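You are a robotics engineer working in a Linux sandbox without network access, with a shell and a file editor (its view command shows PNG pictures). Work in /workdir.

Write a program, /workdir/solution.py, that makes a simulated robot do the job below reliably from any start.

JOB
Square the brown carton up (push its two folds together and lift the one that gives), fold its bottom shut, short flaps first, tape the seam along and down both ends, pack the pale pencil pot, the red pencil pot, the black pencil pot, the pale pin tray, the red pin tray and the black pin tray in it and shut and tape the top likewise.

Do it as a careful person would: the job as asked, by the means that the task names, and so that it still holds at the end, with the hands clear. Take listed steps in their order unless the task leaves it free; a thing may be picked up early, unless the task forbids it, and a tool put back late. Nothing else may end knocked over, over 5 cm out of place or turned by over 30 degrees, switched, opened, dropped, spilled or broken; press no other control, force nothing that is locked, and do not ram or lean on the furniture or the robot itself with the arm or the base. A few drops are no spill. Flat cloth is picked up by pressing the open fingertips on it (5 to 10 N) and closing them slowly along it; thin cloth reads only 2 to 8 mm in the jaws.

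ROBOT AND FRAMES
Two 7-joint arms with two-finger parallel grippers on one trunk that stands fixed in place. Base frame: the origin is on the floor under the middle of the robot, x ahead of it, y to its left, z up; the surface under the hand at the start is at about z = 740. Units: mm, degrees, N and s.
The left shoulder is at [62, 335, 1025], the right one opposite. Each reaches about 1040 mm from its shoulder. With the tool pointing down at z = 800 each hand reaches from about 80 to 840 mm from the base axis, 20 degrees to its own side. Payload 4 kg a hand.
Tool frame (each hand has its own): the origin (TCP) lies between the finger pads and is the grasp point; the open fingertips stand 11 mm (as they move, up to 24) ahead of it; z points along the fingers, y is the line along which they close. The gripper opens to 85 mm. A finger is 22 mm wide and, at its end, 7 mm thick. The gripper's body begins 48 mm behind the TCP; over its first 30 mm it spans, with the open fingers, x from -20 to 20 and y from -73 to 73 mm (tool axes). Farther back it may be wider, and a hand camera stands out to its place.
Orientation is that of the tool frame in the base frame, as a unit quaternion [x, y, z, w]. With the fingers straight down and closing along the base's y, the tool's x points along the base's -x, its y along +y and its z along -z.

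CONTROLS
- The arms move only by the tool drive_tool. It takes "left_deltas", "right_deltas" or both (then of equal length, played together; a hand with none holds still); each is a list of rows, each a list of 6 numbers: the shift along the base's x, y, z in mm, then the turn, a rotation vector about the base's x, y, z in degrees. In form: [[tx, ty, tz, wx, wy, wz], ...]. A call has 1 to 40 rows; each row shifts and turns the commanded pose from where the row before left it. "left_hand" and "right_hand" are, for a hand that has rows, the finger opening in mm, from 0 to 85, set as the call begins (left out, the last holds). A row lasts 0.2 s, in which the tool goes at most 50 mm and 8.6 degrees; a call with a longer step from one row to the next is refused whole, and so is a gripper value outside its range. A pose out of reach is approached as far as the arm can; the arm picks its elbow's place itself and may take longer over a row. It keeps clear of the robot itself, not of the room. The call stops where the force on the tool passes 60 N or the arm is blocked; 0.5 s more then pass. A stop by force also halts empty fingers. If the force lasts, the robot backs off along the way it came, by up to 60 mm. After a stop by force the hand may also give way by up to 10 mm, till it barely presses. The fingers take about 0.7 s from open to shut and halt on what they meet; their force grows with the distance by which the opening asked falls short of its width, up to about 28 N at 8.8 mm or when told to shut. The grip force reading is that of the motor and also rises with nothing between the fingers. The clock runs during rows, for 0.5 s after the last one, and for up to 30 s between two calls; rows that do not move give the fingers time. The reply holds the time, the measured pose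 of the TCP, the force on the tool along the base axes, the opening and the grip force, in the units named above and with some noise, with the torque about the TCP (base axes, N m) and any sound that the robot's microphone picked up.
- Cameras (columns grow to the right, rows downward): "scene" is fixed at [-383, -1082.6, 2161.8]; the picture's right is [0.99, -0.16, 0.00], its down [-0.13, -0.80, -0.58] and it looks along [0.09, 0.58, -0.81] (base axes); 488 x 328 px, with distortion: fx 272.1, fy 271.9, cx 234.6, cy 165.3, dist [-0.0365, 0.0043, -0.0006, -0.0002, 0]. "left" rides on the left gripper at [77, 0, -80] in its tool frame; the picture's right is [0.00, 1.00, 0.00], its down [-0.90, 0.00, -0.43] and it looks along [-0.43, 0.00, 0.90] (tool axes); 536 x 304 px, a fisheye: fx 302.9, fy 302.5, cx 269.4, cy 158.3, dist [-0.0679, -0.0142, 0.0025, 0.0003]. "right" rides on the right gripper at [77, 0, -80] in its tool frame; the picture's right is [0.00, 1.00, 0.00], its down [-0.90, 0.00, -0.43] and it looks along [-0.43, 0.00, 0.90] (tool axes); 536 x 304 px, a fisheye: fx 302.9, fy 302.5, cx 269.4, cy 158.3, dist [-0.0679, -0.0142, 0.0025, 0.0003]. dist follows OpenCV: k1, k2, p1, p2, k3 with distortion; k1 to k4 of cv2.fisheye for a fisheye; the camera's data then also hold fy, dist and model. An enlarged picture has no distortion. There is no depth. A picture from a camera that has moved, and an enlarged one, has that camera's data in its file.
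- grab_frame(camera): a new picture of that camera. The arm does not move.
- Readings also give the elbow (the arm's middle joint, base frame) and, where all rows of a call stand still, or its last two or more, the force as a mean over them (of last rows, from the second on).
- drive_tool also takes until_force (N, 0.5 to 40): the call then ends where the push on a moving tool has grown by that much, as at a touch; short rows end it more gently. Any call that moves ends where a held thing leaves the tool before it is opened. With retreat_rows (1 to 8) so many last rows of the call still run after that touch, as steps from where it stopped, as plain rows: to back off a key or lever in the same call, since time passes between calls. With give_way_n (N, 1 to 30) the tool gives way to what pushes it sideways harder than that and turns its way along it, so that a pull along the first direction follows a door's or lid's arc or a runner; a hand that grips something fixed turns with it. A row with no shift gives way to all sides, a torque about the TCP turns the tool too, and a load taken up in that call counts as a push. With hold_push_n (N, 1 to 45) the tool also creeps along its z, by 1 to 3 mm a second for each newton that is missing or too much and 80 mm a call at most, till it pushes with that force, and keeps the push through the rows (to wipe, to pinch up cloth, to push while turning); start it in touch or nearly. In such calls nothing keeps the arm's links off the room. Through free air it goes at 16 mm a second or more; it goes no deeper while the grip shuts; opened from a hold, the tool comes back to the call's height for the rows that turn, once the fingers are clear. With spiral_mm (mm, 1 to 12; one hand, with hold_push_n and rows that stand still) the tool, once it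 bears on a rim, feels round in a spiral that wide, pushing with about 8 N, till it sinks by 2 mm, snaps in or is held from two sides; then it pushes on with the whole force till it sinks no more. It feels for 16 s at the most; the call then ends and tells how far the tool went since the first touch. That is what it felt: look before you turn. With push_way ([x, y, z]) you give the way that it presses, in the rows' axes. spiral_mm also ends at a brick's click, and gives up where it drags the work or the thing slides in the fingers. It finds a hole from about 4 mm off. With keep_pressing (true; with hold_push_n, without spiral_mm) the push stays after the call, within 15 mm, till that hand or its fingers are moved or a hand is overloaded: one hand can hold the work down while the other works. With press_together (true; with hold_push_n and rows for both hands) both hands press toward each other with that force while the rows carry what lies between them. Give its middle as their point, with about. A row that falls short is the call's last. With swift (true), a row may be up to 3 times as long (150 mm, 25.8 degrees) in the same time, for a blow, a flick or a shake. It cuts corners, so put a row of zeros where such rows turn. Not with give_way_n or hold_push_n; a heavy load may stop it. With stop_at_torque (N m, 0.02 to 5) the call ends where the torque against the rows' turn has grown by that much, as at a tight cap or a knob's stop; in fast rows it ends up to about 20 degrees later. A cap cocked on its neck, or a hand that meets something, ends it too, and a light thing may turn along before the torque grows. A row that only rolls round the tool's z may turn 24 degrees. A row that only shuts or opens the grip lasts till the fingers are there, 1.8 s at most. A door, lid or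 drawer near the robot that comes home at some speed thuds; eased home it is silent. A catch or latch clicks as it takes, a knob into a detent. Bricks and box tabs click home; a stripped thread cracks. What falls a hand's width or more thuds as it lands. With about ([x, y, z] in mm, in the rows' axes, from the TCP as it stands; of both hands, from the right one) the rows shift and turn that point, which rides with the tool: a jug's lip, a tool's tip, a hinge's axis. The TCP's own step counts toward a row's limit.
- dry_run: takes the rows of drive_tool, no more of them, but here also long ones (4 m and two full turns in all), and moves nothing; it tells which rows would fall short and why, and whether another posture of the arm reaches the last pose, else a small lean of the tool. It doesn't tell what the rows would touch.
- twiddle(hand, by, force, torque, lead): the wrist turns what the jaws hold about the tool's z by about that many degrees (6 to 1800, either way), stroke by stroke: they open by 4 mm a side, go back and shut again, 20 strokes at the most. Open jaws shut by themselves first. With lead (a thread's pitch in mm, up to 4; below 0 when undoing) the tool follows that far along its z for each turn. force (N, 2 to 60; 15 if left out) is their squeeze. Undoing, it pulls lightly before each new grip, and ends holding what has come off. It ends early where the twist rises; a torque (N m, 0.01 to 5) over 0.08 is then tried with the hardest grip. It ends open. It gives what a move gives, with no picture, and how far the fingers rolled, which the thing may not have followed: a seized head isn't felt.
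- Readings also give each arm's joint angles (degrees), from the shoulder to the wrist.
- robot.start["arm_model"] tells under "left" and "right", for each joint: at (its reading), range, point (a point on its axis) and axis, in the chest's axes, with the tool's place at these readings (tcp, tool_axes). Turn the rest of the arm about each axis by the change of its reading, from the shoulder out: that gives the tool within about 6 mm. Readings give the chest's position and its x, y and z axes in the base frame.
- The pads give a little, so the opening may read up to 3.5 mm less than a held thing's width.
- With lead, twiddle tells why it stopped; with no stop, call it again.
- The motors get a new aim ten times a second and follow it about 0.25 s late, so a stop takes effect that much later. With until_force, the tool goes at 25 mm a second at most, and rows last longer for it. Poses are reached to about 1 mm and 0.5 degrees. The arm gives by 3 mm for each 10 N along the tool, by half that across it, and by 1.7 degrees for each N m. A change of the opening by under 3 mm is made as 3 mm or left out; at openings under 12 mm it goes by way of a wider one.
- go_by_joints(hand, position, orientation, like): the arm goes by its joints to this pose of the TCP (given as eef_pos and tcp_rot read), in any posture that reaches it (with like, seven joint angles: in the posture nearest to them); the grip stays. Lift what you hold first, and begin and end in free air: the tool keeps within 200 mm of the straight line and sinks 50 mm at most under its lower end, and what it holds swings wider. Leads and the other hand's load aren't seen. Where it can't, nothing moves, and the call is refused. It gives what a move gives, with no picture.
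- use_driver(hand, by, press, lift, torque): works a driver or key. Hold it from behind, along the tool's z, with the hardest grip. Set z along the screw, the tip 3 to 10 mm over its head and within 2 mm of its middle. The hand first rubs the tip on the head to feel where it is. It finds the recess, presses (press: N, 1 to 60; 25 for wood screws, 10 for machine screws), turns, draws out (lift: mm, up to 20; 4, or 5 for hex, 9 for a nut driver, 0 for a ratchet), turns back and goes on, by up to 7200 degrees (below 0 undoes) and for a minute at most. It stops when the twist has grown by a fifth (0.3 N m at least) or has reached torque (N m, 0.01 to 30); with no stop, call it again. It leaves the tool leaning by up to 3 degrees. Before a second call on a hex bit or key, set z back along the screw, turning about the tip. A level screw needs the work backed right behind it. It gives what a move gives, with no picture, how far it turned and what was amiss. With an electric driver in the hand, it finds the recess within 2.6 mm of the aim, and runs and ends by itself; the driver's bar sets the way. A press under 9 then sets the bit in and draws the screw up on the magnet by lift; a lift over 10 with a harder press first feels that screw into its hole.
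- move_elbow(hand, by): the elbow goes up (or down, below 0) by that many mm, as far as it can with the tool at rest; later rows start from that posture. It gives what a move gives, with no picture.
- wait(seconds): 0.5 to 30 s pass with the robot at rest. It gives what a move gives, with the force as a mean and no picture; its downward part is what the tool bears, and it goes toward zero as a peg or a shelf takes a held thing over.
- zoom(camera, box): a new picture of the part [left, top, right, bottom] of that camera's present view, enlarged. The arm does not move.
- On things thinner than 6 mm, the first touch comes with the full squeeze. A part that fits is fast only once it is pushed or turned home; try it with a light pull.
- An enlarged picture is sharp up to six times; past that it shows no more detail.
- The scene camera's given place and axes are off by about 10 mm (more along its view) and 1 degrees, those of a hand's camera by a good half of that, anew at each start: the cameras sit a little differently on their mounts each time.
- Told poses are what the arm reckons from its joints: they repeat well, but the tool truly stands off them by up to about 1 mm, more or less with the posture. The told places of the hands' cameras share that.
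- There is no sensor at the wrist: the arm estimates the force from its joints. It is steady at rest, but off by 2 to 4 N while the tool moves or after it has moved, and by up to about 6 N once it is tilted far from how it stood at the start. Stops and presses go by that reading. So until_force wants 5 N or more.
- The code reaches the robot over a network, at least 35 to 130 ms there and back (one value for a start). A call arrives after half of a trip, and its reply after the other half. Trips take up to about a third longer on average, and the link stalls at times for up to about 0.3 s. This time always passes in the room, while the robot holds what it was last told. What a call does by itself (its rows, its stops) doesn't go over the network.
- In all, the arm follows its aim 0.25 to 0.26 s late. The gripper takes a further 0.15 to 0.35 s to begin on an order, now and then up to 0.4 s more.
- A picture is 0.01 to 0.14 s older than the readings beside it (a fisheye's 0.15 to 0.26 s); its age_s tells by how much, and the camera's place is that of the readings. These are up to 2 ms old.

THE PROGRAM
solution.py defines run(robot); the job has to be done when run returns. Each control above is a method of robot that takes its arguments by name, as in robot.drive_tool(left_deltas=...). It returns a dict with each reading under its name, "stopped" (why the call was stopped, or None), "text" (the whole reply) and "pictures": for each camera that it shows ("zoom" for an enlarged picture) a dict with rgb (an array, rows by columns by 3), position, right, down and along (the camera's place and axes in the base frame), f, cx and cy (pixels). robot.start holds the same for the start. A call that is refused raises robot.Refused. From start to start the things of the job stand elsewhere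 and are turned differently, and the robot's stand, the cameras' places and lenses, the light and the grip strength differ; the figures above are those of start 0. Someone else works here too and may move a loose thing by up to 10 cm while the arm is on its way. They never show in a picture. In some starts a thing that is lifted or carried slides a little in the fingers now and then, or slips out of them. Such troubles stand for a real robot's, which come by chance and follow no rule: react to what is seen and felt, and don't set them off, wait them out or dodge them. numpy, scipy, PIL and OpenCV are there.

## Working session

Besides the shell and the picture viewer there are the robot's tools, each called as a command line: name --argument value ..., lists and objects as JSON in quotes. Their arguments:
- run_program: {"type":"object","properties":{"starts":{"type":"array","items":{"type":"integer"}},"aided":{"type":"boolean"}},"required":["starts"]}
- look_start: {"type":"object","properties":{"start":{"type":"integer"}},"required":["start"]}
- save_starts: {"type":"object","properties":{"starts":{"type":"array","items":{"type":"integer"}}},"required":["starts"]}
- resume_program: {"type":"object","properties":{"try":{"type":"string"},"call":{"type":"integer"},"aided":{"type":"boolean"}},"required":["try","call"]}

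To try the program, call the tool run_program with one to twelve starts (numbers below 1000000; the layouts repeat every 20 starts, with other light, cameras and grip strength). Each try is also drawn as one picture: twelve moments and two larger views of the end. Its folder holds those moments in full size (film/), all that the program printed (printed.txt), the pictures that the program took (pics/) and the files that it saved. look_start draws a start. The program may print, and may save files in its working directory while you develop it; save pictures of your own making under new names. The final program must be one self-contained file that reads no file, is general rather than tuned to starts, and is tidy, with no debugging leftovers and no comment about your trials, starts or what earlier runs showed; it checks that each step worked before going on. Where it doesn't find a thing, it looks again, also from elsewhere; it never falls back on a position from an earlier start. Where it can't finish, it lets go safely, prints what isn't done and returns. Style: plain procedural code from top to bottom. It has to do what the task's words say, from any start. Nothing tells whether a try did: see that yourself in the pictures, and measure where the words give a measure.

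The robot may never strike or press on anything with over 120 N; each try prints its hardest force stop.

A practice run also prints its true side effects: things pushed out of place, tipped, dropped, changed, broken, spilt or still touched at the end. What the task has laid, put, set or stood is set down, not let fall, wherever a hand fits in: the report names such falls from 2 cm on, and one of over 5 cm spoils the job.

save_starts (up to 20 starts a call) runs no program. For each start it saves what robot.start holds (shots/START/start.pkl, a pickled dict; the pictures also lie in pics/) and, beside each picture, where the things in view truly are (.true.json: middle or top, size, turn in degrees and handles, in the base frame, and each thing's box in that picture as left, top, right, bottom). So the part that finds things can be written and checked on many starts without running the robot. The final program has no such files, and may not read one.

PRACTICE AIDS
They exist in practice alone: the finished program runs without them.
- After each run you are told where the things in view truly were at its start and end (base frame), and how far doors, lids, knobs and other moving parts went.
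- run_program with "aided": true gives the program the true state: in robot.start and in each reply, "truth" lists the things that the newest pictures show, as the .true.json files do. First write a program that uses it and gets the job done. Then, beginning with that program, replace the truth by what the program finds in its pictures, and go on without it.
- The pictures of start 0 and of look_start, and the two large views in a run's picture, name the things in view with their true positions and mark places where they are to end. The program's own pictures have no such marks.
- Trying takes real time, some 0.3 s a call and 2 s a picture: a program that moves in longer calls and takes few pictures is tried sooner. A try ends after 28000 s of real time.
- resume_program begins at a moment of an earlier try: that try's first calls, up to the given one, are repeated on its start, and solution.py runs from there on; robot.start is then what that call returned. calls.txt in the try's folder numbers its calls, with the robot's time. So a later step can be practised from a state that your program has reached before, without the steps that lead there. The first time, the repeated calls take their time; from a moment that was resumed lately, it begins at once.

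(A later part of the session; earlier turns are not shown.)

```bash
cd /workdir; cat s/d_plan.py
```

```text
# ---------------------------------------------------------------- poses of the hands at their work

def holding_at(point, rotation, offset):
    """The pose that has the tool-frame offset at the point."""
    return point - rotation @ np.array(offset, float), rotation


def touching(point, normal, rotation, gap=0, finger=0):
    """The pose with the fingertips (or finger -1 or 1 alone) against a surface."""
    slope = np.abs(normal @ rotation)
    stand_off = 11 * slope[0] + (3.5 if finger else gap / 2 + 7) * slope[1]
    return holding_at(point + normal * stand_off, rotation, (0, finger * (gap / 2 + 3.5), tip_reach(gap)))


def view_pose(eye, target, picture_down):
    along = unit(np.subtract(target, eye))
    down = unit(picture_down - along * (picture_down @ along))
    return holding_at(np.array(eye, float), np.column_stack([np.cross(down, along), down, along]) @ CAMERA_AXES.T, CAMERA_AT)


def squaring_pose(hand, place, angle, apart=0):
    """Fingertips at a fold of the flat carton, its walls opened by angle; past square, it tips up."""
    u = heading(place[2])[0]
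    foot = np.array([*place[:2], TABLE]) + u * np.interp(angle, [10, 70], [30, 110])
    squeeze, tipped = np.interp(angle, [2, 10, 25, 60], [10, 8, 3, 1]) - apart, max(0, angle - 82) * 47 / 53
    wall = angle - tipped
    if hand == 'left':
        lean, overlap = np.interp(angle, [15, 80, 100], [6, 15, 28]), 0
        point = foot - u * (220 * cos(tipped) - squeeze + 3 * sin(wall)) + UP * (2.5 + 220 * sin(tipped))
    else:
        lean, overlap = np.interp(angle, [30, 80, 135], [10, -15, 0]), np.interp(angle, [25, 60], [0, 3])
        point = foot + u * (160 * cos(wall) - squeeze + 3 * sin(wall)) + UP * (3.1 + 160 * sin(wall))
    out = SIDE[hand] * u
    return holding_at(point, tool_axes(-UP * cos(lean) - out * sin(lean), out), (-11, 0, tip_reach(50) - overlap))


def dragging_pose(place, away, height):
    """Two fingertips over the flat carton, that far from its middle line."""
    u, v = heading(place[2])
    return touching(np.array([*place[:2], TABLE + height]) + 60 * u + away * v, UP, tool_axes(-UP, v), 85)


def carrying_height(place, goal_name, goal):
    """How high the carton's middle has to go for it to roll, and to pass over what is in its way."""
    corners = np.vstack([solid for thing in others(carton(), 'leaflet').items() for solid in shape(*thing)])
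    in_the_way = any((np.abs((corners - [x, y, 0]) @ turn(UP, yaw))[:, :2] < [135, 175]).all(1).any()
                     for x, y, yaw in between(place[:3], goal[:3]))
    return TABLE + (125 if goal_name == 'upright carton' else 180) + 55 * in_the_way


def carrying_path(hand, name, place, goal_name, goal, style):
    """A hand's path as it presses on an end wall and lifts the carton to goal. To give it a new attitude,
    it rolls it a quarter turn away from the robot."""
    lean, roll = style
    start, end = carton_frame(name, place)[0], carton_frame(goal_name, np.r_[goal[:3], 0])[0]
    u, v = heading(place[2])
    out, back = SIDE[hand] * u, UP * cos(roll) - v * sin(roll)
    rotation = tool_axes(-out * sin(lean) - back * cos(lean), back)
    spot = 110 * out + (25 * UP if name == 'lying carton' else 2 * UP - 25 * v)

    def pose(share, height, stand_off):
        rolled = turn(UP, share * (goal[2] - place[2])) @ turn(u, -90 * share * (goal_name != name))
        middle = np.r_[(start + share * (end - start))[:2], height]
        return holding_at(middle + rolled @ (spot + out * stand_off), rolled @ rotation, (11, 0, tip_reach(SPREAD)))
    top = carrying_height(place, goal_name, goal)
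    return ([pose(0, start[2], 28), pose(0, start[2], -4)] + [pose(share, top, -4) for share in np.linspace(0, 1, 7)]
            + [pose(1, end[2] + 15, -4), pose(1, end[2], -4), pose(1, end[2], 28)])


def top_of(name):
    """The middle of the standing carton's top, at the height of the long flaps' hinges, and u and v."""
    middle, axes = carton_frame(name, now.places[name])
    return middle + HALF_HEIGHT * UP, axes[:, 0], axes[:, 1]


def flap_face(top, out, short, angle, reach):
    """A point of an upper flap, reach from its hinge and folded in by angle, and its outer normal."""
    hinge = top + (112 * out - 4 * UP if short else 82 * out)
    return hinge + reach * (UP * cos(angle) - out * sin(angle)), out * cos(angle) + UP * sin(angle)


def gun_grip(slant):
    """The hand's pose on the handle in the gun's frame, slanted back from the roll's axle."""
    return np.array([-50.0, -17, 2]), tool_axes([sin(slant), 0, -cos(slant)], np.array([1.0, 0, 0]))


def on_lying_gun(place, grip):
    """The hand's pose on the gun as it lies on its plate or, overturned, on its roll."""
    rotation, mirror = turn(UP, place[2]), [1, -1 if len(place) > 3 else 1, 1]
    return np.array([*place[:2], GUN_HEIGHT]) + rotation @ (grip[0] * mirror), rotation @ grip[1]


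def on_taping_gun(roller, u, pitch, grip):
    """The hand's pose with the gun's roller at that point and its handle pitched up from -u."""
    nose, back = u * cos(pitch) - UP * sin(pitch), u * sin(pitch) + UP * cos(pitch)
    rotation = np.column_stack([nose, back, np.cross(nose, back)])
    return roller + rotation @ (grip[0] - ROLLER), rotation @ grip[1]


def rolling_pose(point, normal, u, pitch, grip, force):
    """The hand's pose that presses the roller on the point, allowing for how the arm and the grip give."""
    lever = on_taping_gun(0, u, pitch, grip)[0] / 145
    give = force * (0.35 * normal + np.cross(np.cross(lever, normal), lever))
    return on_taping_gun(point + 12 * normal - give, u, pitch, grip)


def roller_on_wall(top, u, grip, end, height, force, stand_off=0):
    point = top + end * (111.5 + stand_off) * u + height * UP
    return rolling_pose(point, end * u, u, 122 if end > 0 else np.interp(stand_off, [10, 95], [38, 58]), grip, force)


def roller_on_top(top, u, grip, along, pitch, force, stand_off=0):
    return rolling_pose(top + along * u + (2.5 + stand_off) * UP, UP, u, pitch, grip, force)


def taping_path(name, place):
    """The right hand's way, roughly, as it lays a strip of tape."""
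    middle, axes = carton_frame(name, place)
    work = middle + HALF_HEIGHT * UP, axes[:, 0], gun_grip(50)
    return [roller_on_wall(*work, 1, 0, 0, 70), roller_on_wall(*work, 1, -LEG, 8),
            *[roller_on_top(*work, 0, pitch, 8) for pitch in (118, 92, 66, 40)],
            roller_on_top(*work, -101, 38, 8), roller_on_wall(*work, -1, -LEG, 8)]


def steadying_poses(name, place):
    """The left hand's poses that hold the long flaps down for the tape: astride the seam, and beside it."""
    middle, axes = carton_frame(name, place)
    u, v, _ = axes.T
    spot = middle + (HALF_HEIGHT + 1.5) * UP - 60 * u
    return (touching(spot, UP, tool_axes(-UP * cos(35) + u * sin(35), UP), 80),
            touching(spot + 62 * v, UP, tool_axes(0.9 * u - 0.55 * v - UP, v)))


def overturning_path(place, roll):
    """The hand's path as it lifts the overturned gun by the end of its handle till it hangs in line with the
    fingers, rolls it half a turn and lays it down again, its nose first."""
    def about_nose(pose, angle, rise=0):
        return shifted(pose, 282 * (heading(place[2])[0] * (1 - cos(angle)) + UP * sin(angle)) + rise * UP)
    picks = [on_lying_gun(place, (HANDLE_END, gun_grip(42)[1] @ turn(UP, roll * share))) for share in np.linspace(0, 1, 5)]
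    return ([shifted(picks[0], 100 * UP)] + [about_nose(picks[0], angle) for angle in (0, 15, 30, 45)]
            + [about_nose(pose, 50, 60) for pose in picks] + [about_nose(picks[-1], angle) for angle in range(55, -1, -5)])


def laying_path(place):
    """The hand's path as it takes the gun that stands on its edge by its roll, and leans it toward its plate."""
    way = unit(turn(UP, place[2]) @ spin(place[3:]) @ -UP * [1, 1, 0])
    foot = np.r_[shape('tape gun', place)[0].mean(0)[:2], TABLE] + 27 * way
    leans = [turn(np.cross(UP, way), angle) for angle in range(0, 51, 10)]
    poses = [(foot + lean @ (88 * UP - 27 * way), lean @ tool_axes(-UP, heading(place[2])[0])) for lean in leans]
    return [shifted(poses[0], 100 * UP), *poses, shifted(poses[-1], 80 * leans[-1] @ UP)]


def pulling_path(place, shift):
    """The hand's path as two outstretched fingertips drag the gun by the top of its roll."""
    roll = shape('tape gun', place)[0]
    spot = np.r_[roll.mean(0)[:2], roll[:, 2].max()]
    pose = touching(spot, UP, tool_axes(unit((spot - SHOULDER['right']) * [1, 1, 0]) - UP, UP), 45)
    return [shifted(pose, share * shift + rise * UP) for share, rise in ((0, 100), (0, 15), (0, -7), (1, -7), (1, 60))]


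def tipping_path(name, goal, leans, flip):
    """From above a fallen pot or tray, gripped across its width, to goal. On the way the hand's lean changes
    so that the side that lay ahead comes on top."""
    def pose(place, lean):
        u = heading(place[2])[0]
        fingers = u * sin(lean) - UP * cos(lean)
        return shape(name, place)[0].mean(0) - 15 * fingers, tool_axes(fingers, flip * (u * cos(lean) + UP * sin(lean)))
    pick, put = pose(now.places[name], leans[0]), pose(tipped(goal, leans), leans[1])
    return [shifted(pick, 110 * UP), pick, shifted(pick, 110 * UP), shifted(put, 110 * UP), put]


def tipped(place, leans):
    """The place of a fallen pot or tray once the hand has changed its lean so, seen from the hand's side."""
    if leans[0] == leans[1]:
        return place
    return np.r_[place[:3], Rotation.from_matrix(spin([0, -90, 0]) @ spin(place[3:])).as_rotvec(degrees=True)]


def item_grip(name):
    """The hand's pose astride a wall of a pot or tray, in a frame under the thing's middle that is turned
    like the carton it will stand in, and that frame's place in the carton."""
    column = list(ITEMS).index(name) % 3
    row, toward_middle = (44, -4.5) if ITEMS[name] is POT else (-31, 12)
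    position = np.array([(23, 23, -23)[column], toward_middle, ITEMS[name][2] - 20 + tip_reach(0)])
    floor = (8, 4, 8)[column]
    return (position, tool_axes(-UP, np.array([0, toward_middle, 0]))), np.array([(-64, -4, 64)[column], row, floor])


def item_path(name, quarter, goal=None):
    """From above a pot or tray, gripped by one of its walls, to its place in the carton or to goal on the table."""
    (grip, slot), place, carton = item_grip(name), now.places[name], now.places['upright carton']
    at_table, in_carton = turn(UP, place[2] + 90 * quarter), turn(UP, carton[2])
    pick = np.array([*place[:2], TABLE]) + at_table @ grip[0], at_table @ grip[1]
    if goal is None:
        put = np.array([*carton[:2], TABLE]) + in_carton @ (slot + grip[0]), in_carton @ grip[1]
    else:
        put = shifted(pick, np.r_[goal[:2] - place[:2], 0])
    low, high = 85 * UP, (2 * HALF_HEIGHT + FLAP + 25) * UP
    clear_of_leaflet = shifted(pick, [min(0, put[0][0] + 60 - pick[0][0]), 0, 0])
    path = [shifted(pick, 100 * UP), pick, shifted(pick, low)]
    if goal is not None:
        return path + [shifted(clear_of_leaflet, low), shifted(put, low), put]
    way = (clear_of_leaflet[0] - [*carton[:2], 0]) * [1, 1, 0]
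    if np.linalg.norm(way) > 240:
        beside = shifted(clear_of_leaflet, 240 * unit(way) - way)
        path += [shifted(clear_of_leaflet, low), shifted(beside, low)]
    return path + [shifted(path[-1], high - low), shifted(put, high), put]


# ---------------------------------------------------------------- choosing places and grips

def skin(solids):
    """Points spread over the solids' surfaces."""
    points = []
    for solid in solids:
        if len(solid) == 8:
            edges = solid[[4, 2, 1]] - solid[0]
            grid = block(*[np.linspace(0, 1, min(9, int(np.linalg.norm(edge) / 22) + 2)) for edge in edges])
            solid = solid[0] + grid[(grid % 1 == 0).any(1)] @ edges
        points.append(solid)
    return np.vstack(points)


def hand_skin(poses, gap):
    points = skin(hand_blocks(gap))
    return np.vstack([points @ rotation.T + position for position, rotation in poses])


def obstacles(places):
    """The bounding planes of each solid of these things."""
    return [np.unique(ConvexHull(solid).equations.round(3), axis=0)
            for name, place in places.items() for solid in shape(name, place)]


def clearance(points, planes):
    return min((points @ plane[:, :3].T + plane[:, 3]).max(1).min() for plane in planes)


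def crowding(points, planes, room):
    """A cost that is 0 with room to spare and leaps at a touch."""
    clear = clearance(points, planes)
    return (4 * max(0, 1 - clear / room)) ** 2 + 50 * (clear < 1)


def stretch(hand, poses):
    """A cost for poses that bring the wrist too near the shoulder or too far from it."""
    spans = [np.linalg.norm(position - WRIST * rotation[:, 2] - SHOULDER[hand]) for position, rotation in poses]
    return (max(0, 285 - min(spans), max(spans) - 700) / 10) ** 2


def overhang(points):
    """How far the points reach past the table's edge."""
    return (points[:, :2] @ now.table_edges[:, :2].T + now.table_edges[:, 2]).max()


def cheapest(options, preference, *costs):
    """The option with the least sum of its preference and costs, and that sum. Cheap costs come first."""
    queue = sorted((preference(option), 0, i) for i, option in enumerate(options))
    while queue[0][1] < len(costs):
        total, counted, i = queue.pop(0)
        insort(queue, (total + costs[counted](options[i]), counted + 1, i))
    return options[queue[0][2]], queue[0][0]


def between(first, second, count=5):
    return np.linspace(first, second, count)


def apart(first, second):
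    return np.linalg.norm([*(first - second)[:2], 2 * ((first[2] - second[2] + 180) % 360 - 180)])


def sliding(name, goal):
    """A cost for coming too near other things while sliding to goal."""
    place, planes = now.places[name], obstacles(others(name))
    room = min(12, clearance(skin(shape(name, place)), planes)) - 2
    return max(0, room - clearance(skin([s for p in between(place, goal, 9) for s in shape(name, p)]), planes)) ** 2


def handy_place(in_the_way=lambda place: 0):
    """The nearest place to slide the gun to, where it is easy to take up or, if it has fallen, to put right."""
    gun, planes = now.places['tape gun'], obstacles(others('tape gun'))

    def path(place):
        if len(place) > 3:
            return laying_path(place)[1::3] if place[3] < 135 else overturning_path(place, 180)[1::4]
        return [shifted(on_lying_gun(place, gun_grip(50)), rise * UP) for rise in (320, 0)]

    def footing(place):
        body = skin(shape('tape gun', place))
        return ((max(0, overhang(body) + 25) / 4) ** 2 + stretch('right', path(place))
                + crowding(np.vstack([body, hand_skin(path(place)[1:], 45)]), planes, 25))
    options = [gun] + [np.r_[gun[:2] + (x, y), yaw, gun[3:]] for x in range(-160, 161, 40) for y in range(-200, 161, 40)
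                       for yaw in (np.clip(gun[2], -25, 45), 0, 15, 30)]
    return cheapest(options, lambda p: (p != gun).any() * (1.5 + np.linalg.norm((p - gun)[:3] / [150, 150, 60])),
                    in_the_way, footing, lambda p: sliding('tape gun', p), lambda p: least_strain('right', path(p)) / 2)[0]


def parking_place():
    """A handy place for the gun that leaves room for the carton."""
    at_fold = hand_skin([squaring_pose('right', now.places['flat carton'], 2, 45)], 50)
    return handy_place(lambda place: (max(0, np.vstack(shape('tape gun', place))[:, 1].max() + 480) / 25) ** 2
                       + crowding(at_fold, obstacles({'tape gun': place}), 10))


def way_with_gun(path):
    """Waypoints that take the gun to the start of the path: clear of everything, no higher than need be,
    and turning it the way round that keeps the last joint in its range."""
    planes, bulk = obstacles(others('tape gun')) + [TABLE_TOP], skin(now.load + hand_blocks(22))
    start, present, ways = now.aim['right'], joints_of('right'), []
    short, last_axis = turn_between(start[1], path[0][1]), forward('right', present[None])[3][0, 6]
    rotation_vector = min(short, short - 360 * unit(short + 1e-6),
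                          key=lambda way: abs(present[6] + way @ last_axis + 65) + np.linalg.norm(way) / 2)
    for height in (860, 900, 940, 990, 1040, 1090, 1150):
        first, last = raised('right', start, height)[0], raised('right', path[0], height)[0]
        ways.append([(first + share * (last - first), spin(share * rotation_vector) @ start[1])
                     for share in np.linspace(0, 1, 13)])
    return cheapest(ways, lambda way: (way[6][0][2] - TABLE) / 25,
                    lambda way: crowding(np.vstack([bulk @ rotation.T + position for position, rotation in way]), planes, 40),
                    lambda way: strain('right', present[None], [start] + way + path)[0] / 2)[0]


def gun_stretch(place):
    """The cost of reaching for the gun from above."""
    return stretch('right', [shifted(on_lying_gun(place, gun_grip(0)), 110 * UP)])


def pulling_shift():
    """The least shift that brings the gun well within reach."""
    def goal(shift):
        return np.r_[place[:2] + shift[:2], place[2:]]
    place = now.places['tape gun']
    return cheapest([length * heading(yaw)[0] for length in (80, 120, 160, 200) for yaw in range(90, 241, 15)],
                    lambda shift: np.linalg.norm(shift) / 40 + gun_stretch(goal(0.6 * shift)),
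                    lambda shift: sliding('tape gun', goal(shift)))[0]


def squared_place(flat):
    """Where the carton will lie on its side once it is squared."""
    return np.r_[flat[:2] + 18 * heading(flat[2])[0][:2], flat[2], 12, np.zeros(8)]


def squaring_place():
    """The nearest place for the flat carton where the fingers get at both folds, and after that at both ends."""
    carton, planes = now.places['flat carton'], obstacles(others('flat carton'))

    def paths(place):
        return {hand: [squaring_pose(hand, place, 2, 16)] + [squaring_pose(hand, place, a) for a in (40, 82, 135)]
                for hand in HANDS}

    def lifting(place):
        ends = 'lying carton', squared_place(place), 'inverted carton', place
        return sum(min(stretch(hand, carrying_path(hand, *ends, style)[:3]) for style in STYLES) for hand in HANDS)

    def dragging(place):
        return sliding('flat carton', place) + (max(0, overhang(skin(shape('flat carton', place))) - 25) / 5) ** 2
    options = [carton + shift for shift in product(range(-60, 61, 15), range(-120, 91, 15), (-20, -10, 0, 10))]
    return cheapest(options, lambda p: (p != carton).any() * (2 + np.linalg.norm((p - carton) / [40, 40, 10])),
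                    lambda p: crowding(hand_skin(sum(paths(p).values(), []), 50), planes, 6), lifting, dragging,
                    lambda p: sum(least_strain(hand, path) for hand, path in paths(p).items()) / 4)[0]


def carrying_style(hand, name, place, goal_name, goal, planes):
    """How the hand best leans and rolls to take the carton to goal, and the cost of that."""
    def path(style):
        return carrying_path(hand, name, place, goal_name, goal, style)
    return cheapest(STYLES, lambda style: (58 - style[0]) / 10 + stretch(hand, path(style)),
                    lambda style: crowding(hand_skin(path(style), SPREAD), planes + [TABLE_TOP], 12),
                    lambda style: least_strain(hand, path(style)[1::3] + path(style)[-1:]) / 2)


def carton_at(x, y, yaw, upper=(0, 0, 0, 0), lower=(0, 0, 0, 0)):
    return np.array([x, y, yaw, 0, *upper, *lower], float)


def resting_place(goal):
    """Where the carton lies on its side on its way to standing upright at goal."""
    return carton_at(*goal[:2] + 35 * heading(goal[2])[1][:2], goal[2], lower=goal[8:])


def taping_reach(place):
    """The cost of taping there: at the left end the right wrist lies far across, near the mast and the left arm."""
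    u, v = heading(place[2])
    wrist = place[:2] - (460 * u + 190 * v)[:2]
    return ((max(0, 110 - wrist[0]) / 25) ** 2 + (max(0, wrist[1] - 80) / 45) ** 2
            + ((place[0] - 450) / 110) ** 2 + ((place[1] + 300) / 150) ** 2 + ((place[2] + 73) / 20) ** 2)


def work_place(name, goal_name):
    """Where to stand the carton: free all round, fit for taping, and where the hands can take it."""
    place, things = now.places[name], others(name)
    planes, leaflet = obstacles(things), obstacles({'leaflet': things['leaflet']})
    gun_home = obstacles({'tape gun': now.gun_home})
    gun_hand = hand_skin([on_lying_gun(now.gun_home, gun_grip(0))], 45)
    upright = goal_name == 'upright carton'

    def footing(goal):
        body = skin(shape(goal_name, goal))
        above = skin([block((-190, 190), (-170, 170), (75, 200))]) @ turn(UP, goal[2]).T + carton_frame(goal_name, goal)[0]
        cost = taping_reach(goal) + crowding(body, planes, 50 if upright else 25) + crowding(above, leaflet, 15)
        cost += stretch('left', [shifted(pose, 40 * UP) for pose in steadying_poses(goal_name, goal)])
        if upright:
            cost += crowding(skin(shape('lying carton', resting_place(goal))), planes, 15)
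            cost += crowding(body, gun_home, 10) + crowding(gun_hand, obstacles({goal_name: goal}), 8)
        return cost + max(0, overhang(body) + 20) ** 2

    def carrying(goal):
        stops = [(name, place)] + [('lying carton', resting_place(goal))] * upright + [(goal_name, goal)]
        return sum(carrying_style(hand, *first, *second, planes)[1]
                   for first, second in zip(stops, stops[1:]) for hand in HANDS) / 2
    options = [carton_at(*p, lower=(90 * upright,) * 4)
               for p in product(range(340, 601, 20), range(-420, -59, 20), (-90, -80, -70, -60))]
    options = sorted(sorted(options, key=taping_reach)[:600], key=footing)
    return cheapest([goal for yaw in (-90, -80, -70, -60) for goal in [o for o in options if o[2] == yaw][:4]],
                    footing, lambda goal: least_strain('right', taping_path(goal_name, goal)) / 3, carrying)[0]


def open_place(name, room):
    """A place within both hands' reach for a pot or tray, with that much room round it if there is any."""
    planes = obstacles(others(name))

    def footing(goal):
        body = skin(shape(name, goal))
        return crowding(body, planes, room) + max(0, overhang(body) + 40) ** 2
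    goals = [np.r_[x, y, now.places[name][2:]] for x in range(280, 561, 20) for y in range(-140, 201, 20)]
    return cheapest(goals, lambda goal: np.linalg.norm(goal[:2] - [420, 0]) / 60, footing)[0]


def tipping_choice(name):
    """The hand, the goal, the leans and the camera's side that do best to give a fallen pot or tray a quarter
    turn. Where it lies too close to something for that, it is only moved."""
    planes, place = obstacles(others(name)), open_place(name, 110)
    options = [(hand, np.r_[place[:2], yaw, place[3:]], *way) for hand in HANDS for yaw in range(-180, 180, 30)
               for way in (((-20, 70), 1), ((-45, 45), 1), ((-45, 45), -1), ((0, 0), 1), ((0, 0), -1))]
    return cheapest(options, lambda option: 20 * (option[2] == (0, 0)) + stretch(option[0], tipping_path(name, *option[1:])),
                    lambda option: crowding(hand_skin(tipping_path(name, *option[1:]), 72), planes, 15),
                    lambda option: least_strain(option[0], tipping_path(name, *option[1:])))[0]


def packing_choice(name):
    """The hand and the wall to grip that do best for a pot or tray. Where no hand reaches both the thing
    and the carton, also a place where the left hand leaves it for the right."""
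    planes = obstacles(others(name))
    quarters = range(4) if ITEMS[name] is POT else (1, 3)

    def choice(hands, goal):
        return cheapest([(hand, quarter, goal) for hand in hands for quarter in quarters],
                        lambda option: stretch(option[0], item_path(name, *option[1:])),
                        lambda option: crowding(hand_skin(item_path(name, *option[1:])[:3], 24), planes, 8),
                        lambda option: least_strain(option[0], item_path(name, *option[1:])))
    direct = choice(HANDS, None)
    if direct[1] < 10:
        return direct[0]
    relay = choice(['left'], open_place(name, 50))
    return relay[0] if relay[1] + 6 < direct[1] else direct[0]
```

```bash
cd /workdir; cat s/a_head.py s/b_move.py
```

```text
"""Square a flat carton up, tape its bottom, pack six things in it and tape its top.

Units are mm, degrees and N in the robot's base frame. A pose is (position, rotation matrix).
The carton's own axes are u (along the seam, from its left end to its right end), v (across
the seam, away from the robot) and UP.
"""
from bisect import insort
from contextlib import suppress
from itertools import product
from types import SimpleNamespace

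import cv2
import numpy as np
from scipy.optimize import least_squares
from scipy.spatial import ConvexHull
from scipy.spatial.transform import Rotation

HANDS = ('left', 'right')
SIDE = {'left': -1, 'right': 1}        # the end of the carton, along u, that each hand works at
UP = np.array([0.0, 0.0, 1.0])
TABLE = 740.0
SHOULDER = {'left': np.array([60.0, 332, 1025]), 'right': np.array([60.0, -332, 1025])}
WRIST, REACH = 310, 715                # the wrist's distance behind the TCP, and at most from the shoulder
TABLE_TOP = np.array([[0, 0, 1, -TABLE]])
MAST = np.array([-60.0, 0.0])          # the post that stands behind and between the arms

POT, TRAY = (52, 52, 70), (80, 52, 34)
ITEMS = {'pale pencil pot': POT, 'red pencil pot': POT, 'black pencil pot': POT,
         'pale pin tray': TRAY, 'red pin tray': TRAY, 'black pin tray': TRAY}

# The carton's outer half sizes, and the length of its flaps.
HALF_LENGTH, HALF_WIDTH, HALF_HEIGHT, FLAP = 113.0, 83.0, 48.0, 82.0
SURE, GLIMPSED = 0.6, 0.4              # the share of an outline that pictures must bear out
STYLES = list(product((58, 48), (25, 40, 55, 70, 85)))   # how a hand may lean and roll on the carton's end
SPREAD = 66                            # the fingers' gap as they press on the carton's end
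SQUARED = ('lying carton', 'inverted carton', 'upright carton')

# The tape gun's own frame: x from the handle to the nose, z along the roll's axle.
GUN_HEIGHT = TABLE + 29
ROLLER = np.array([141.5, -50.5, 0.0])
HUB = np.array([37.5, 8.5, 25.0])
GUN_POSTURE = np.array([55, -55, 80, 100, -160, -55, -130])   # taken up so, it tapes within the joints' limits
HANDLE_END = np.array([-128.0, -17, 2])
LEG = 46                               # how far a strip of tape runs down each end of the carton

# The ways in which a thing that has fallen may lie, as rotation vectors from upright.
ON_SIDE, ON_LONG_SIDE, UPSIDE_DOWN = (0, 90, 0), (90, 0, 0), (0, 180, 0)
LIES = {'tape gun': [(180, 0, 0), (90, -5, 5), (-89, -16, -16)]}
LIES.update({name: [ON_SIDE] + [ON_LONG_SIDE] * (size is TRAY) for name, size in ITEMS.items()})

# A hand camera in its tool's frame: place, and axes right, down, along as columns.
CAMERA_AT = np.array([77.0, 0.0, -80.0])
CAMERA_AXES = np.array([[0, 1, 0], [-0.9027, 0, -0.4302], [-0.4302, 0, 0.9027]]).T

now = SimpleNamespace()                # the robot, its last readings and what is known of the scene


class Failed(Exception):
    """A step has not worked."""


class OutOfReach(Failed):
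    """An arm has not got to a pose."""


# ---------------------------------------------------------------- geometry

def sin(degrees):
    return np.sin(np.radians(degrees))


def cos(degrees):
    return np.cos(np.radians(degrees))


def unit(vector):
    return np.asarray(vector, float) / np.linalg.norm(vector)


def turn(axis, degrees):
    return Rotation.from_rotvec(unit(axis) * degrees, degrees=True).as_matrix()


def spin(rotation_vector):
    return Rotation.from_rotvec(rotation_vector, degrees=True).as_matrix()


def turn_between(first, second):
    return Rotation.from_matrix(second @ first.T).as_rotvec(degrees=True)


def heading(yaw):
    """The level axes u and v of a thing that is turned by yaw."""
    return np.array([cos(yaw), sin(yaw), 0.0]), np.array([-sin(yaw), cos(yaw), 0.0])


def tool_axes(fingers, camera_side):
    """The tool's rotation, from the way its fingers point and the side its camera is on."""
    z = unit(fingers)
    x = unit(camera_side - z * (camera_side @ z))
    return np.column_stack([x, np.cross(z, x), z])


def shifted(pose, shift):
    return pose[0] + shift, pose[1]


def block(x, y, z):
    return np.array(list(product(x, y, z)), float)


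def drum(x, y, radius, z):
    angles = np.arange(0, 360, 15)
    return np.array([(x + radius * cos(a), y + radius * sin(a), h) for a in angles for h in z])


def tip_reach(gap):
    """How far the fingertips stand ahead of the TCP."""
    return np.interp(gap, [0, 40, 50, 70, 85], [24, 22.7, 22.3, 17, 11])


def hand_blocks(gap):
    """The hand's bulk in the tool frame: fingers, body, camera and wrist."""
    tip, inner = tip_reach(gap), gap / 2
    blocks = []
    for s in (-1, 1):
        blocks += [block((-11, 11), (s * inner, s * (inner + 8)), (tip - 24, tip)),
                   block((-14, 14), (s * inner, s * (inner + 15)), (tip - 40, tip - 24)),
                   block((-20, 20), (s * inner, s * min(73, inner + 36)), (tip - 56, tip - 40)),
                   block((-20, 20), (0, s * min(73, inner + 62)), (-85, tip - 56))]
    return blocks + [block((-36, 36), (-36, 36), (-135, -75)), block((-56, 99), (-18, 18), (-124, -86)),
                     block((-40, 78), (-47, 47), (-160, -135)), block((-44, 44), (-44, 44), (-330, -160))]


# ---------------------------------------------------------------- the arms' kinematics

def read_arms(start):
    chest = np.array(start['chest position'])
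    now.arm = {}
    for hand in HANDS:
        model = start['arm_model'][hand]
        axes = np.array([unit(axis) for axis in model['axis']])
        now.arm[hand] = SimpleNamespace(
            at=np.array(model['at']), range=np.array(model['range']), points=np.array(model['point']) + chest,
            axes=axes, cross=[np.cross(np.eye(3), axis) for axis in axes], tcp=np.array(model['tcp']) + chest,
            tool=Rotation.from_matrix(np.array(model['tool_axes']).T).as_matrix())


def forward(hand, postures):
    """For each posture: the tool's position and rotation, and the joints' points and axes."""
    arm, points, axes = now.arm[hand], [], []
    sines, cosines = sin(postures - arm.at)[..., None, None], cos(postures - arm.at)[..., None, None]
    rotation, shift = np.tile(np.eye(3), (len(postures), 1, 1)), 0
    for i, cross in enumerate(arm.cross):
        points.append(rotation @ arm.points[i] + shift)
        axes.append(rotation @ arm.axes[i])
        rotation = rotation @ (np.eye(3) + sines[:, i] * cross + (1 - cosines[:, i]) * (cross @ cross))
        shift = points[i] - rotation @ arm.points[i]
    return rotation @ arm.tcp + shift, rotation @ arm.tool, np.stack(points, 1), np.stack(axes, 1)


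def inverse(hand, postures, pose, rounds):
    """Bend each posture toward the pose. Returns them, how far each misses it, and the elbows."""
    for _ in range(rounds):
        position, rotation, points, axes = forward(hand, postures)
        error = np.hstack([pose[0] - position,
                           300 * Rotation.from_matrix(pose[1] @ rotation.transpose(0, 2, 1)).as_rotvec()])
        miss = np.linalg.norm(error, axis=1)
        if miss.max() < 0.5:
            break
        levers = np.concatenate([np.cross(axes, position[:, None] - points), 300 * axes], axis=2)
        error *= np.minimum(1, 120 / (miss + 1e-9))[:, None]
        step = levers @ np.linalg.solve(levers.transpose(0, 2, 1) @ levers + 100 * np.eye(6), error[..., None])
        postures = postures + np.degrees(step[..., 0])
    return postures, miss, points[:, 3]


def in_steps(path, step, swing):
    poses = path[:1]
    for position, rotation in path[1:]:
        start, rotation_vector = poses[-1], turn_between(poses[-1][1], rotation)
        count = int(max(np.linalg.norm(position - start[0]) / step, np.linalg.norm(rotation_vector) / swing)) + 1
        poses += [(start[0] + (position - start[0]) * k / count, spin(rotation_vector * k / count) @ start[1])
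                  for k in range(1, count + 1)]
    return poses


def strain(hand, postures, path):
    """How awkward the path is from each posture: joint limits, reach and the elbow's place, each at its worst."""
    worst, limits = 0, now.arm[hand].range
    for pose in in_steps(path, 70, 18):
        postures, miss, elbow = inverse(hand, postures, pose, 5)
        room = np.minimum(postures - limits[:, 0], limits[:, 1] - postures)
        worst = np.maximum(worst, np.column_stack([
            np.maximum(0, 22 - room) ** 2 / 50, np.minimum(miss, 100) * (miss > 1), (postures[:, 2] / 120) ** 2,
            (np.maximum(0, 1150 - elbow[:, 2]) / 50) ** 2 + (1450 - elbow[:, 2]) / 300,
            (np.maximum(0, 200 + SIDE[hand] * elbow[:, 1]) / 90) ** 2,
            (np.maximum(0, 220 - np.linalg.norm(elbow[:, :2] - MAST, axis=1)) / 25) ** 2]))
    return worst.sum(1)


def postures_for(hand, path):
    """Joint angles to begin the path with, and the strain of each."""
    bearing = SIDE[hand] * np.degrees(np.arctan2(path[0][0][1] + SIDE[hand] * 330, path[0][0][0] - 60))
    seeds = np.array([[bearing + 0.8 * swivel, 30, swivel, 90, twist, 70, 0]
                      for swivel in range(-90, 91, 20) for twist in (0, 90, -90)], float)
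    postures, miss, _ = inverse(hand, seeds, path[0], 35)
    postures, limits = postures[miss < 1], now.arm[hand].range
    for joint in (1, 5):               # the shoulder and the wrist can each bend the other way
        flipped = postures.copy()
        flipped[:, joint] *= -1
        flipped[:, [joint - 1, joint + 1]] += 180
        postures = (np.vstack([postures, flipped]) + 180) % 360 - 180
    postures = postures[((postures > limits[:, 0]) & (postures < limits[:, 1])).all(1)]
    if not len(postures):
        return now.arm[hand].at[None], np.array([200.0])
    postures = postures[np.unique((postures / 12).round(), axis=0, return_index=True)[1]]
    return postures, strain(hand, postures, path)


def least_strain(hand, path):
    return postures_for(hand, path)[1].min()


def sweep(hand, first, last):
    """The tool's positions and rotations as the joints turn evenly from one posture to another."""
    return forward(hand, np.linspace(first, last, 25))[:2]


def detour(hand, first, last):
    """The cost of going by the joints: how far they turn, and how far the tool swings."""
    return np.abs(last - first).max() / 200 + np.linalg.norm(np.diff(sweep(hand, first, last)[0], axis=0), axis=1).sum() / 500


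# ---------------------------------------------------------------- moving

def command(control, **arguments):
    now.last = getattr(now.robot, control)(**arguments)
    return now.last['stopped']


def pose_of(hand):
    return np.array(now.last[hand + '_eef_pos'], float), Rotation.from_quat(now.last[hand + '_tcp_rot']).as_matrix()


def joints_of(hand):
    return np.array(now.last[hand + '_joint angles'], float)


def gap_of(hand):
    return now.last[hand + '_finger_gap']


def force_on(hand):
    return np.array(now.last[hand + '_force'], float)


def check_hold():
    """Fingers that have come shut have lost what they held."""
    if now.held and gap_of(now.holder) < (12 if now.held == 'tape gun' else 1.5):
        now.lost, now.held, now.lost_at = now.held, None, pose_of(now.holder)[0]
        raise Failed(f'the {now.lost} has slipped out of the fingers')


def rows_to(ways, step, swing):
    """Rows that take the hands through their waypoints together, and the waypoint of each row."""
    rows, legs, at = {hand: [] for hand in ways}, [], dict(now.aim)
    for leg, poses in enumerate(zip(*ways.values())):
        deltas = [np.r_[pose[0] - at[hand][0], turn_between(at[hand][1], pose[1])] for hand, pose in zip(ways, poses)]
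        count = int(max(max(np.linalg.norm(d[:3]) / step, np.linalg.norm(d[3:]) / swing) for d in deltas)) + 1
        for hand, delta in zip(ways, deltas):
            rows[hand] += [(delta / count).tolist()] * count
        legs += [leg] * count
        at = dict(zip(ways, poses))
    return rows, legs


def move(ways, gaps={}, step=45, swing=8, rest=0, give=6, touch=None):
    """Drive the hands through their waypoints; they must end within give mm of the last.
    With touch they stop where they meet that force, and the result tells if they did."""
    rows, legs = rows_to(ways, step, swing)
    options = {hand + '_hand': gap for hand, gap in gaps.items()} | ({'until_force': touch} if touch else {})
    for first in range(0, len(legs) + rest, 40):
        began = now.last['time']
        stopped = command('drive_tool', **options,
                          **{hand + '_deltas': (rows[hand] + [[0] * 6] * rest)[first:first + 40] for hand in ways})
        now.heard += now.last['text']
        if stopped:
            now.aim.update({hand: pose_of(hand) for hand in (ways if 'left the tool' in stopped else HANDS)})
        check_hold()
        if stopped and 'left the tool' in stopped:
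            leg = legs[min(first + max(0, int((now.last['time'] - began - 1) / 0.2)), len(legs) - 1)]
            return move({hand: way[leg:] for hand, way in ways.items()}, gaps, step, swing, rest, give, touch)
        if stopped and touch:
            return True
        if stopped:
            raise Failed(stopped)
    missed = []
    for hand, way in ways.items():
        position, rotation = pose_of(hand)
        if np.linalg.norm(position - way[-1][0]) > give or np.linalg.norm(turn_between(rotation, way[-1][1])) > give / 2:
            missed.append(hand)
        now.aim[hand] = (position, rotation) if hand in missed or 'out of reach' in now.last['text'] else way[-1]
    if missed:
        raise OutOfReach(f'the {missed[0]} hand did not get where it should')
    return False


def descend(ways, step=5):
    """Move on to where nothing should be in the way."""
    if move(ways, step=step, rest=1, touch=8):
        raise Failed('something is in the way of the fingers')


def set_fingers(hand, gap):
    move({hand: [now.aim[hand]]}, {hand: gap}, rest=6, give=20)


def raised(hand, pose, height):
    """The pose lifted to the height, and drawn toward the shoulder where the arm would not reach it there."""
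    if pose[0][2] >= height:
        return pose
    pose = shifted(pose, UP * (height - pose[0][2]))
    wrist = pose[0] - WRIST * pose[1][:, 2] - SHOULDER[hand]
    level = wrist * [1, 1, 0]
    return shifted(pose, -unit(level) * max(0, np.linalg.norm(level) - np.sqrt(max(0, REACH ** 2 - wrist[2] ** 2))))


def go_by_joints(hand, pose, posture):
    """Go to the pose in that posture. Returns whether the arm has found a way."""
    try:
        stopped = command('go_by_joints', hand=hand, position=pose[0].tolist(), like=posture.tolist(),
                          orientation=Rotation.from_matrix(pose[1]).as_quat().tolist())
    except now.robot.Refused:
        return False
    now.aim[hand] = pose_of(hand)
    check_hold()
    if stopped:
        raise Failed(stopped)
    return True


def change_posture(hand, pose, postures):
    """Go to the pose in the first posture that there is a way to, if need be by way of open space."""
    if not any(go_by_joints(hand, pose, posture) for posture in postures):
        open_space = np.array([400.0, -400 * SIDE[hand], 1220]), pose[1]
        if go_by_joints(hand, open_space, postures[0]):
            go_by_joints(hand, pose, postures[0])


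def travel(paths, gap=None, height=1090, like=None, give=6, slack=0):
    """Take the hands over everything to the start of their paths, in postures that suit the rest,
    and near the posture like, if that is given."""
    move({hand: [raised(hand, now.aim[hand], height)] for hand in paths}, give=np.inf)
    for hand, path in paths.items():
        path, present = [raised(hand, path[0], height)] + path, joints_of(hand)
        postures, costs = postures_for(hand, path)
        costs += [detour(hand, present, posture) for posture in postures]
        if like is not None:
            costs += np.abs(postures - like).max(1) / 4
        if like is not None or strain(hand, present[None], [now.aim[hand]] + path)[0] > costs.min() + slack:
            change_posture(hand, path[0], [postures[i] for i in costs.argsort()[:5] if costs[i] < costs.min() + 3])
    try:
        move({hand: [raised(hand, path[0], height), path[0]] for hand, path in paths.items()},
             {hand: gap for hand in paths if gap is not None and not (now.held and hand == now.holder)}, rest=1, give=give)
    except OutOfReach:
        if slack < 0:
            raise
        travel(paths, gap, height, like, give, -np.inf)


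def other(hand):
    return HANDS[hand == 'left']


def stand_by(hand):
    """Take the hand out of the other's way."""
    pose = np.array([340.0, -700 * SIDE[hand], 1100]), tool_axes(-UP, np.array([1.0, 0, 0]))
    if np.linalg.norm(now.aim[hand][0] - pose[0]) > 20:
        travel({hand: [pose]})
```

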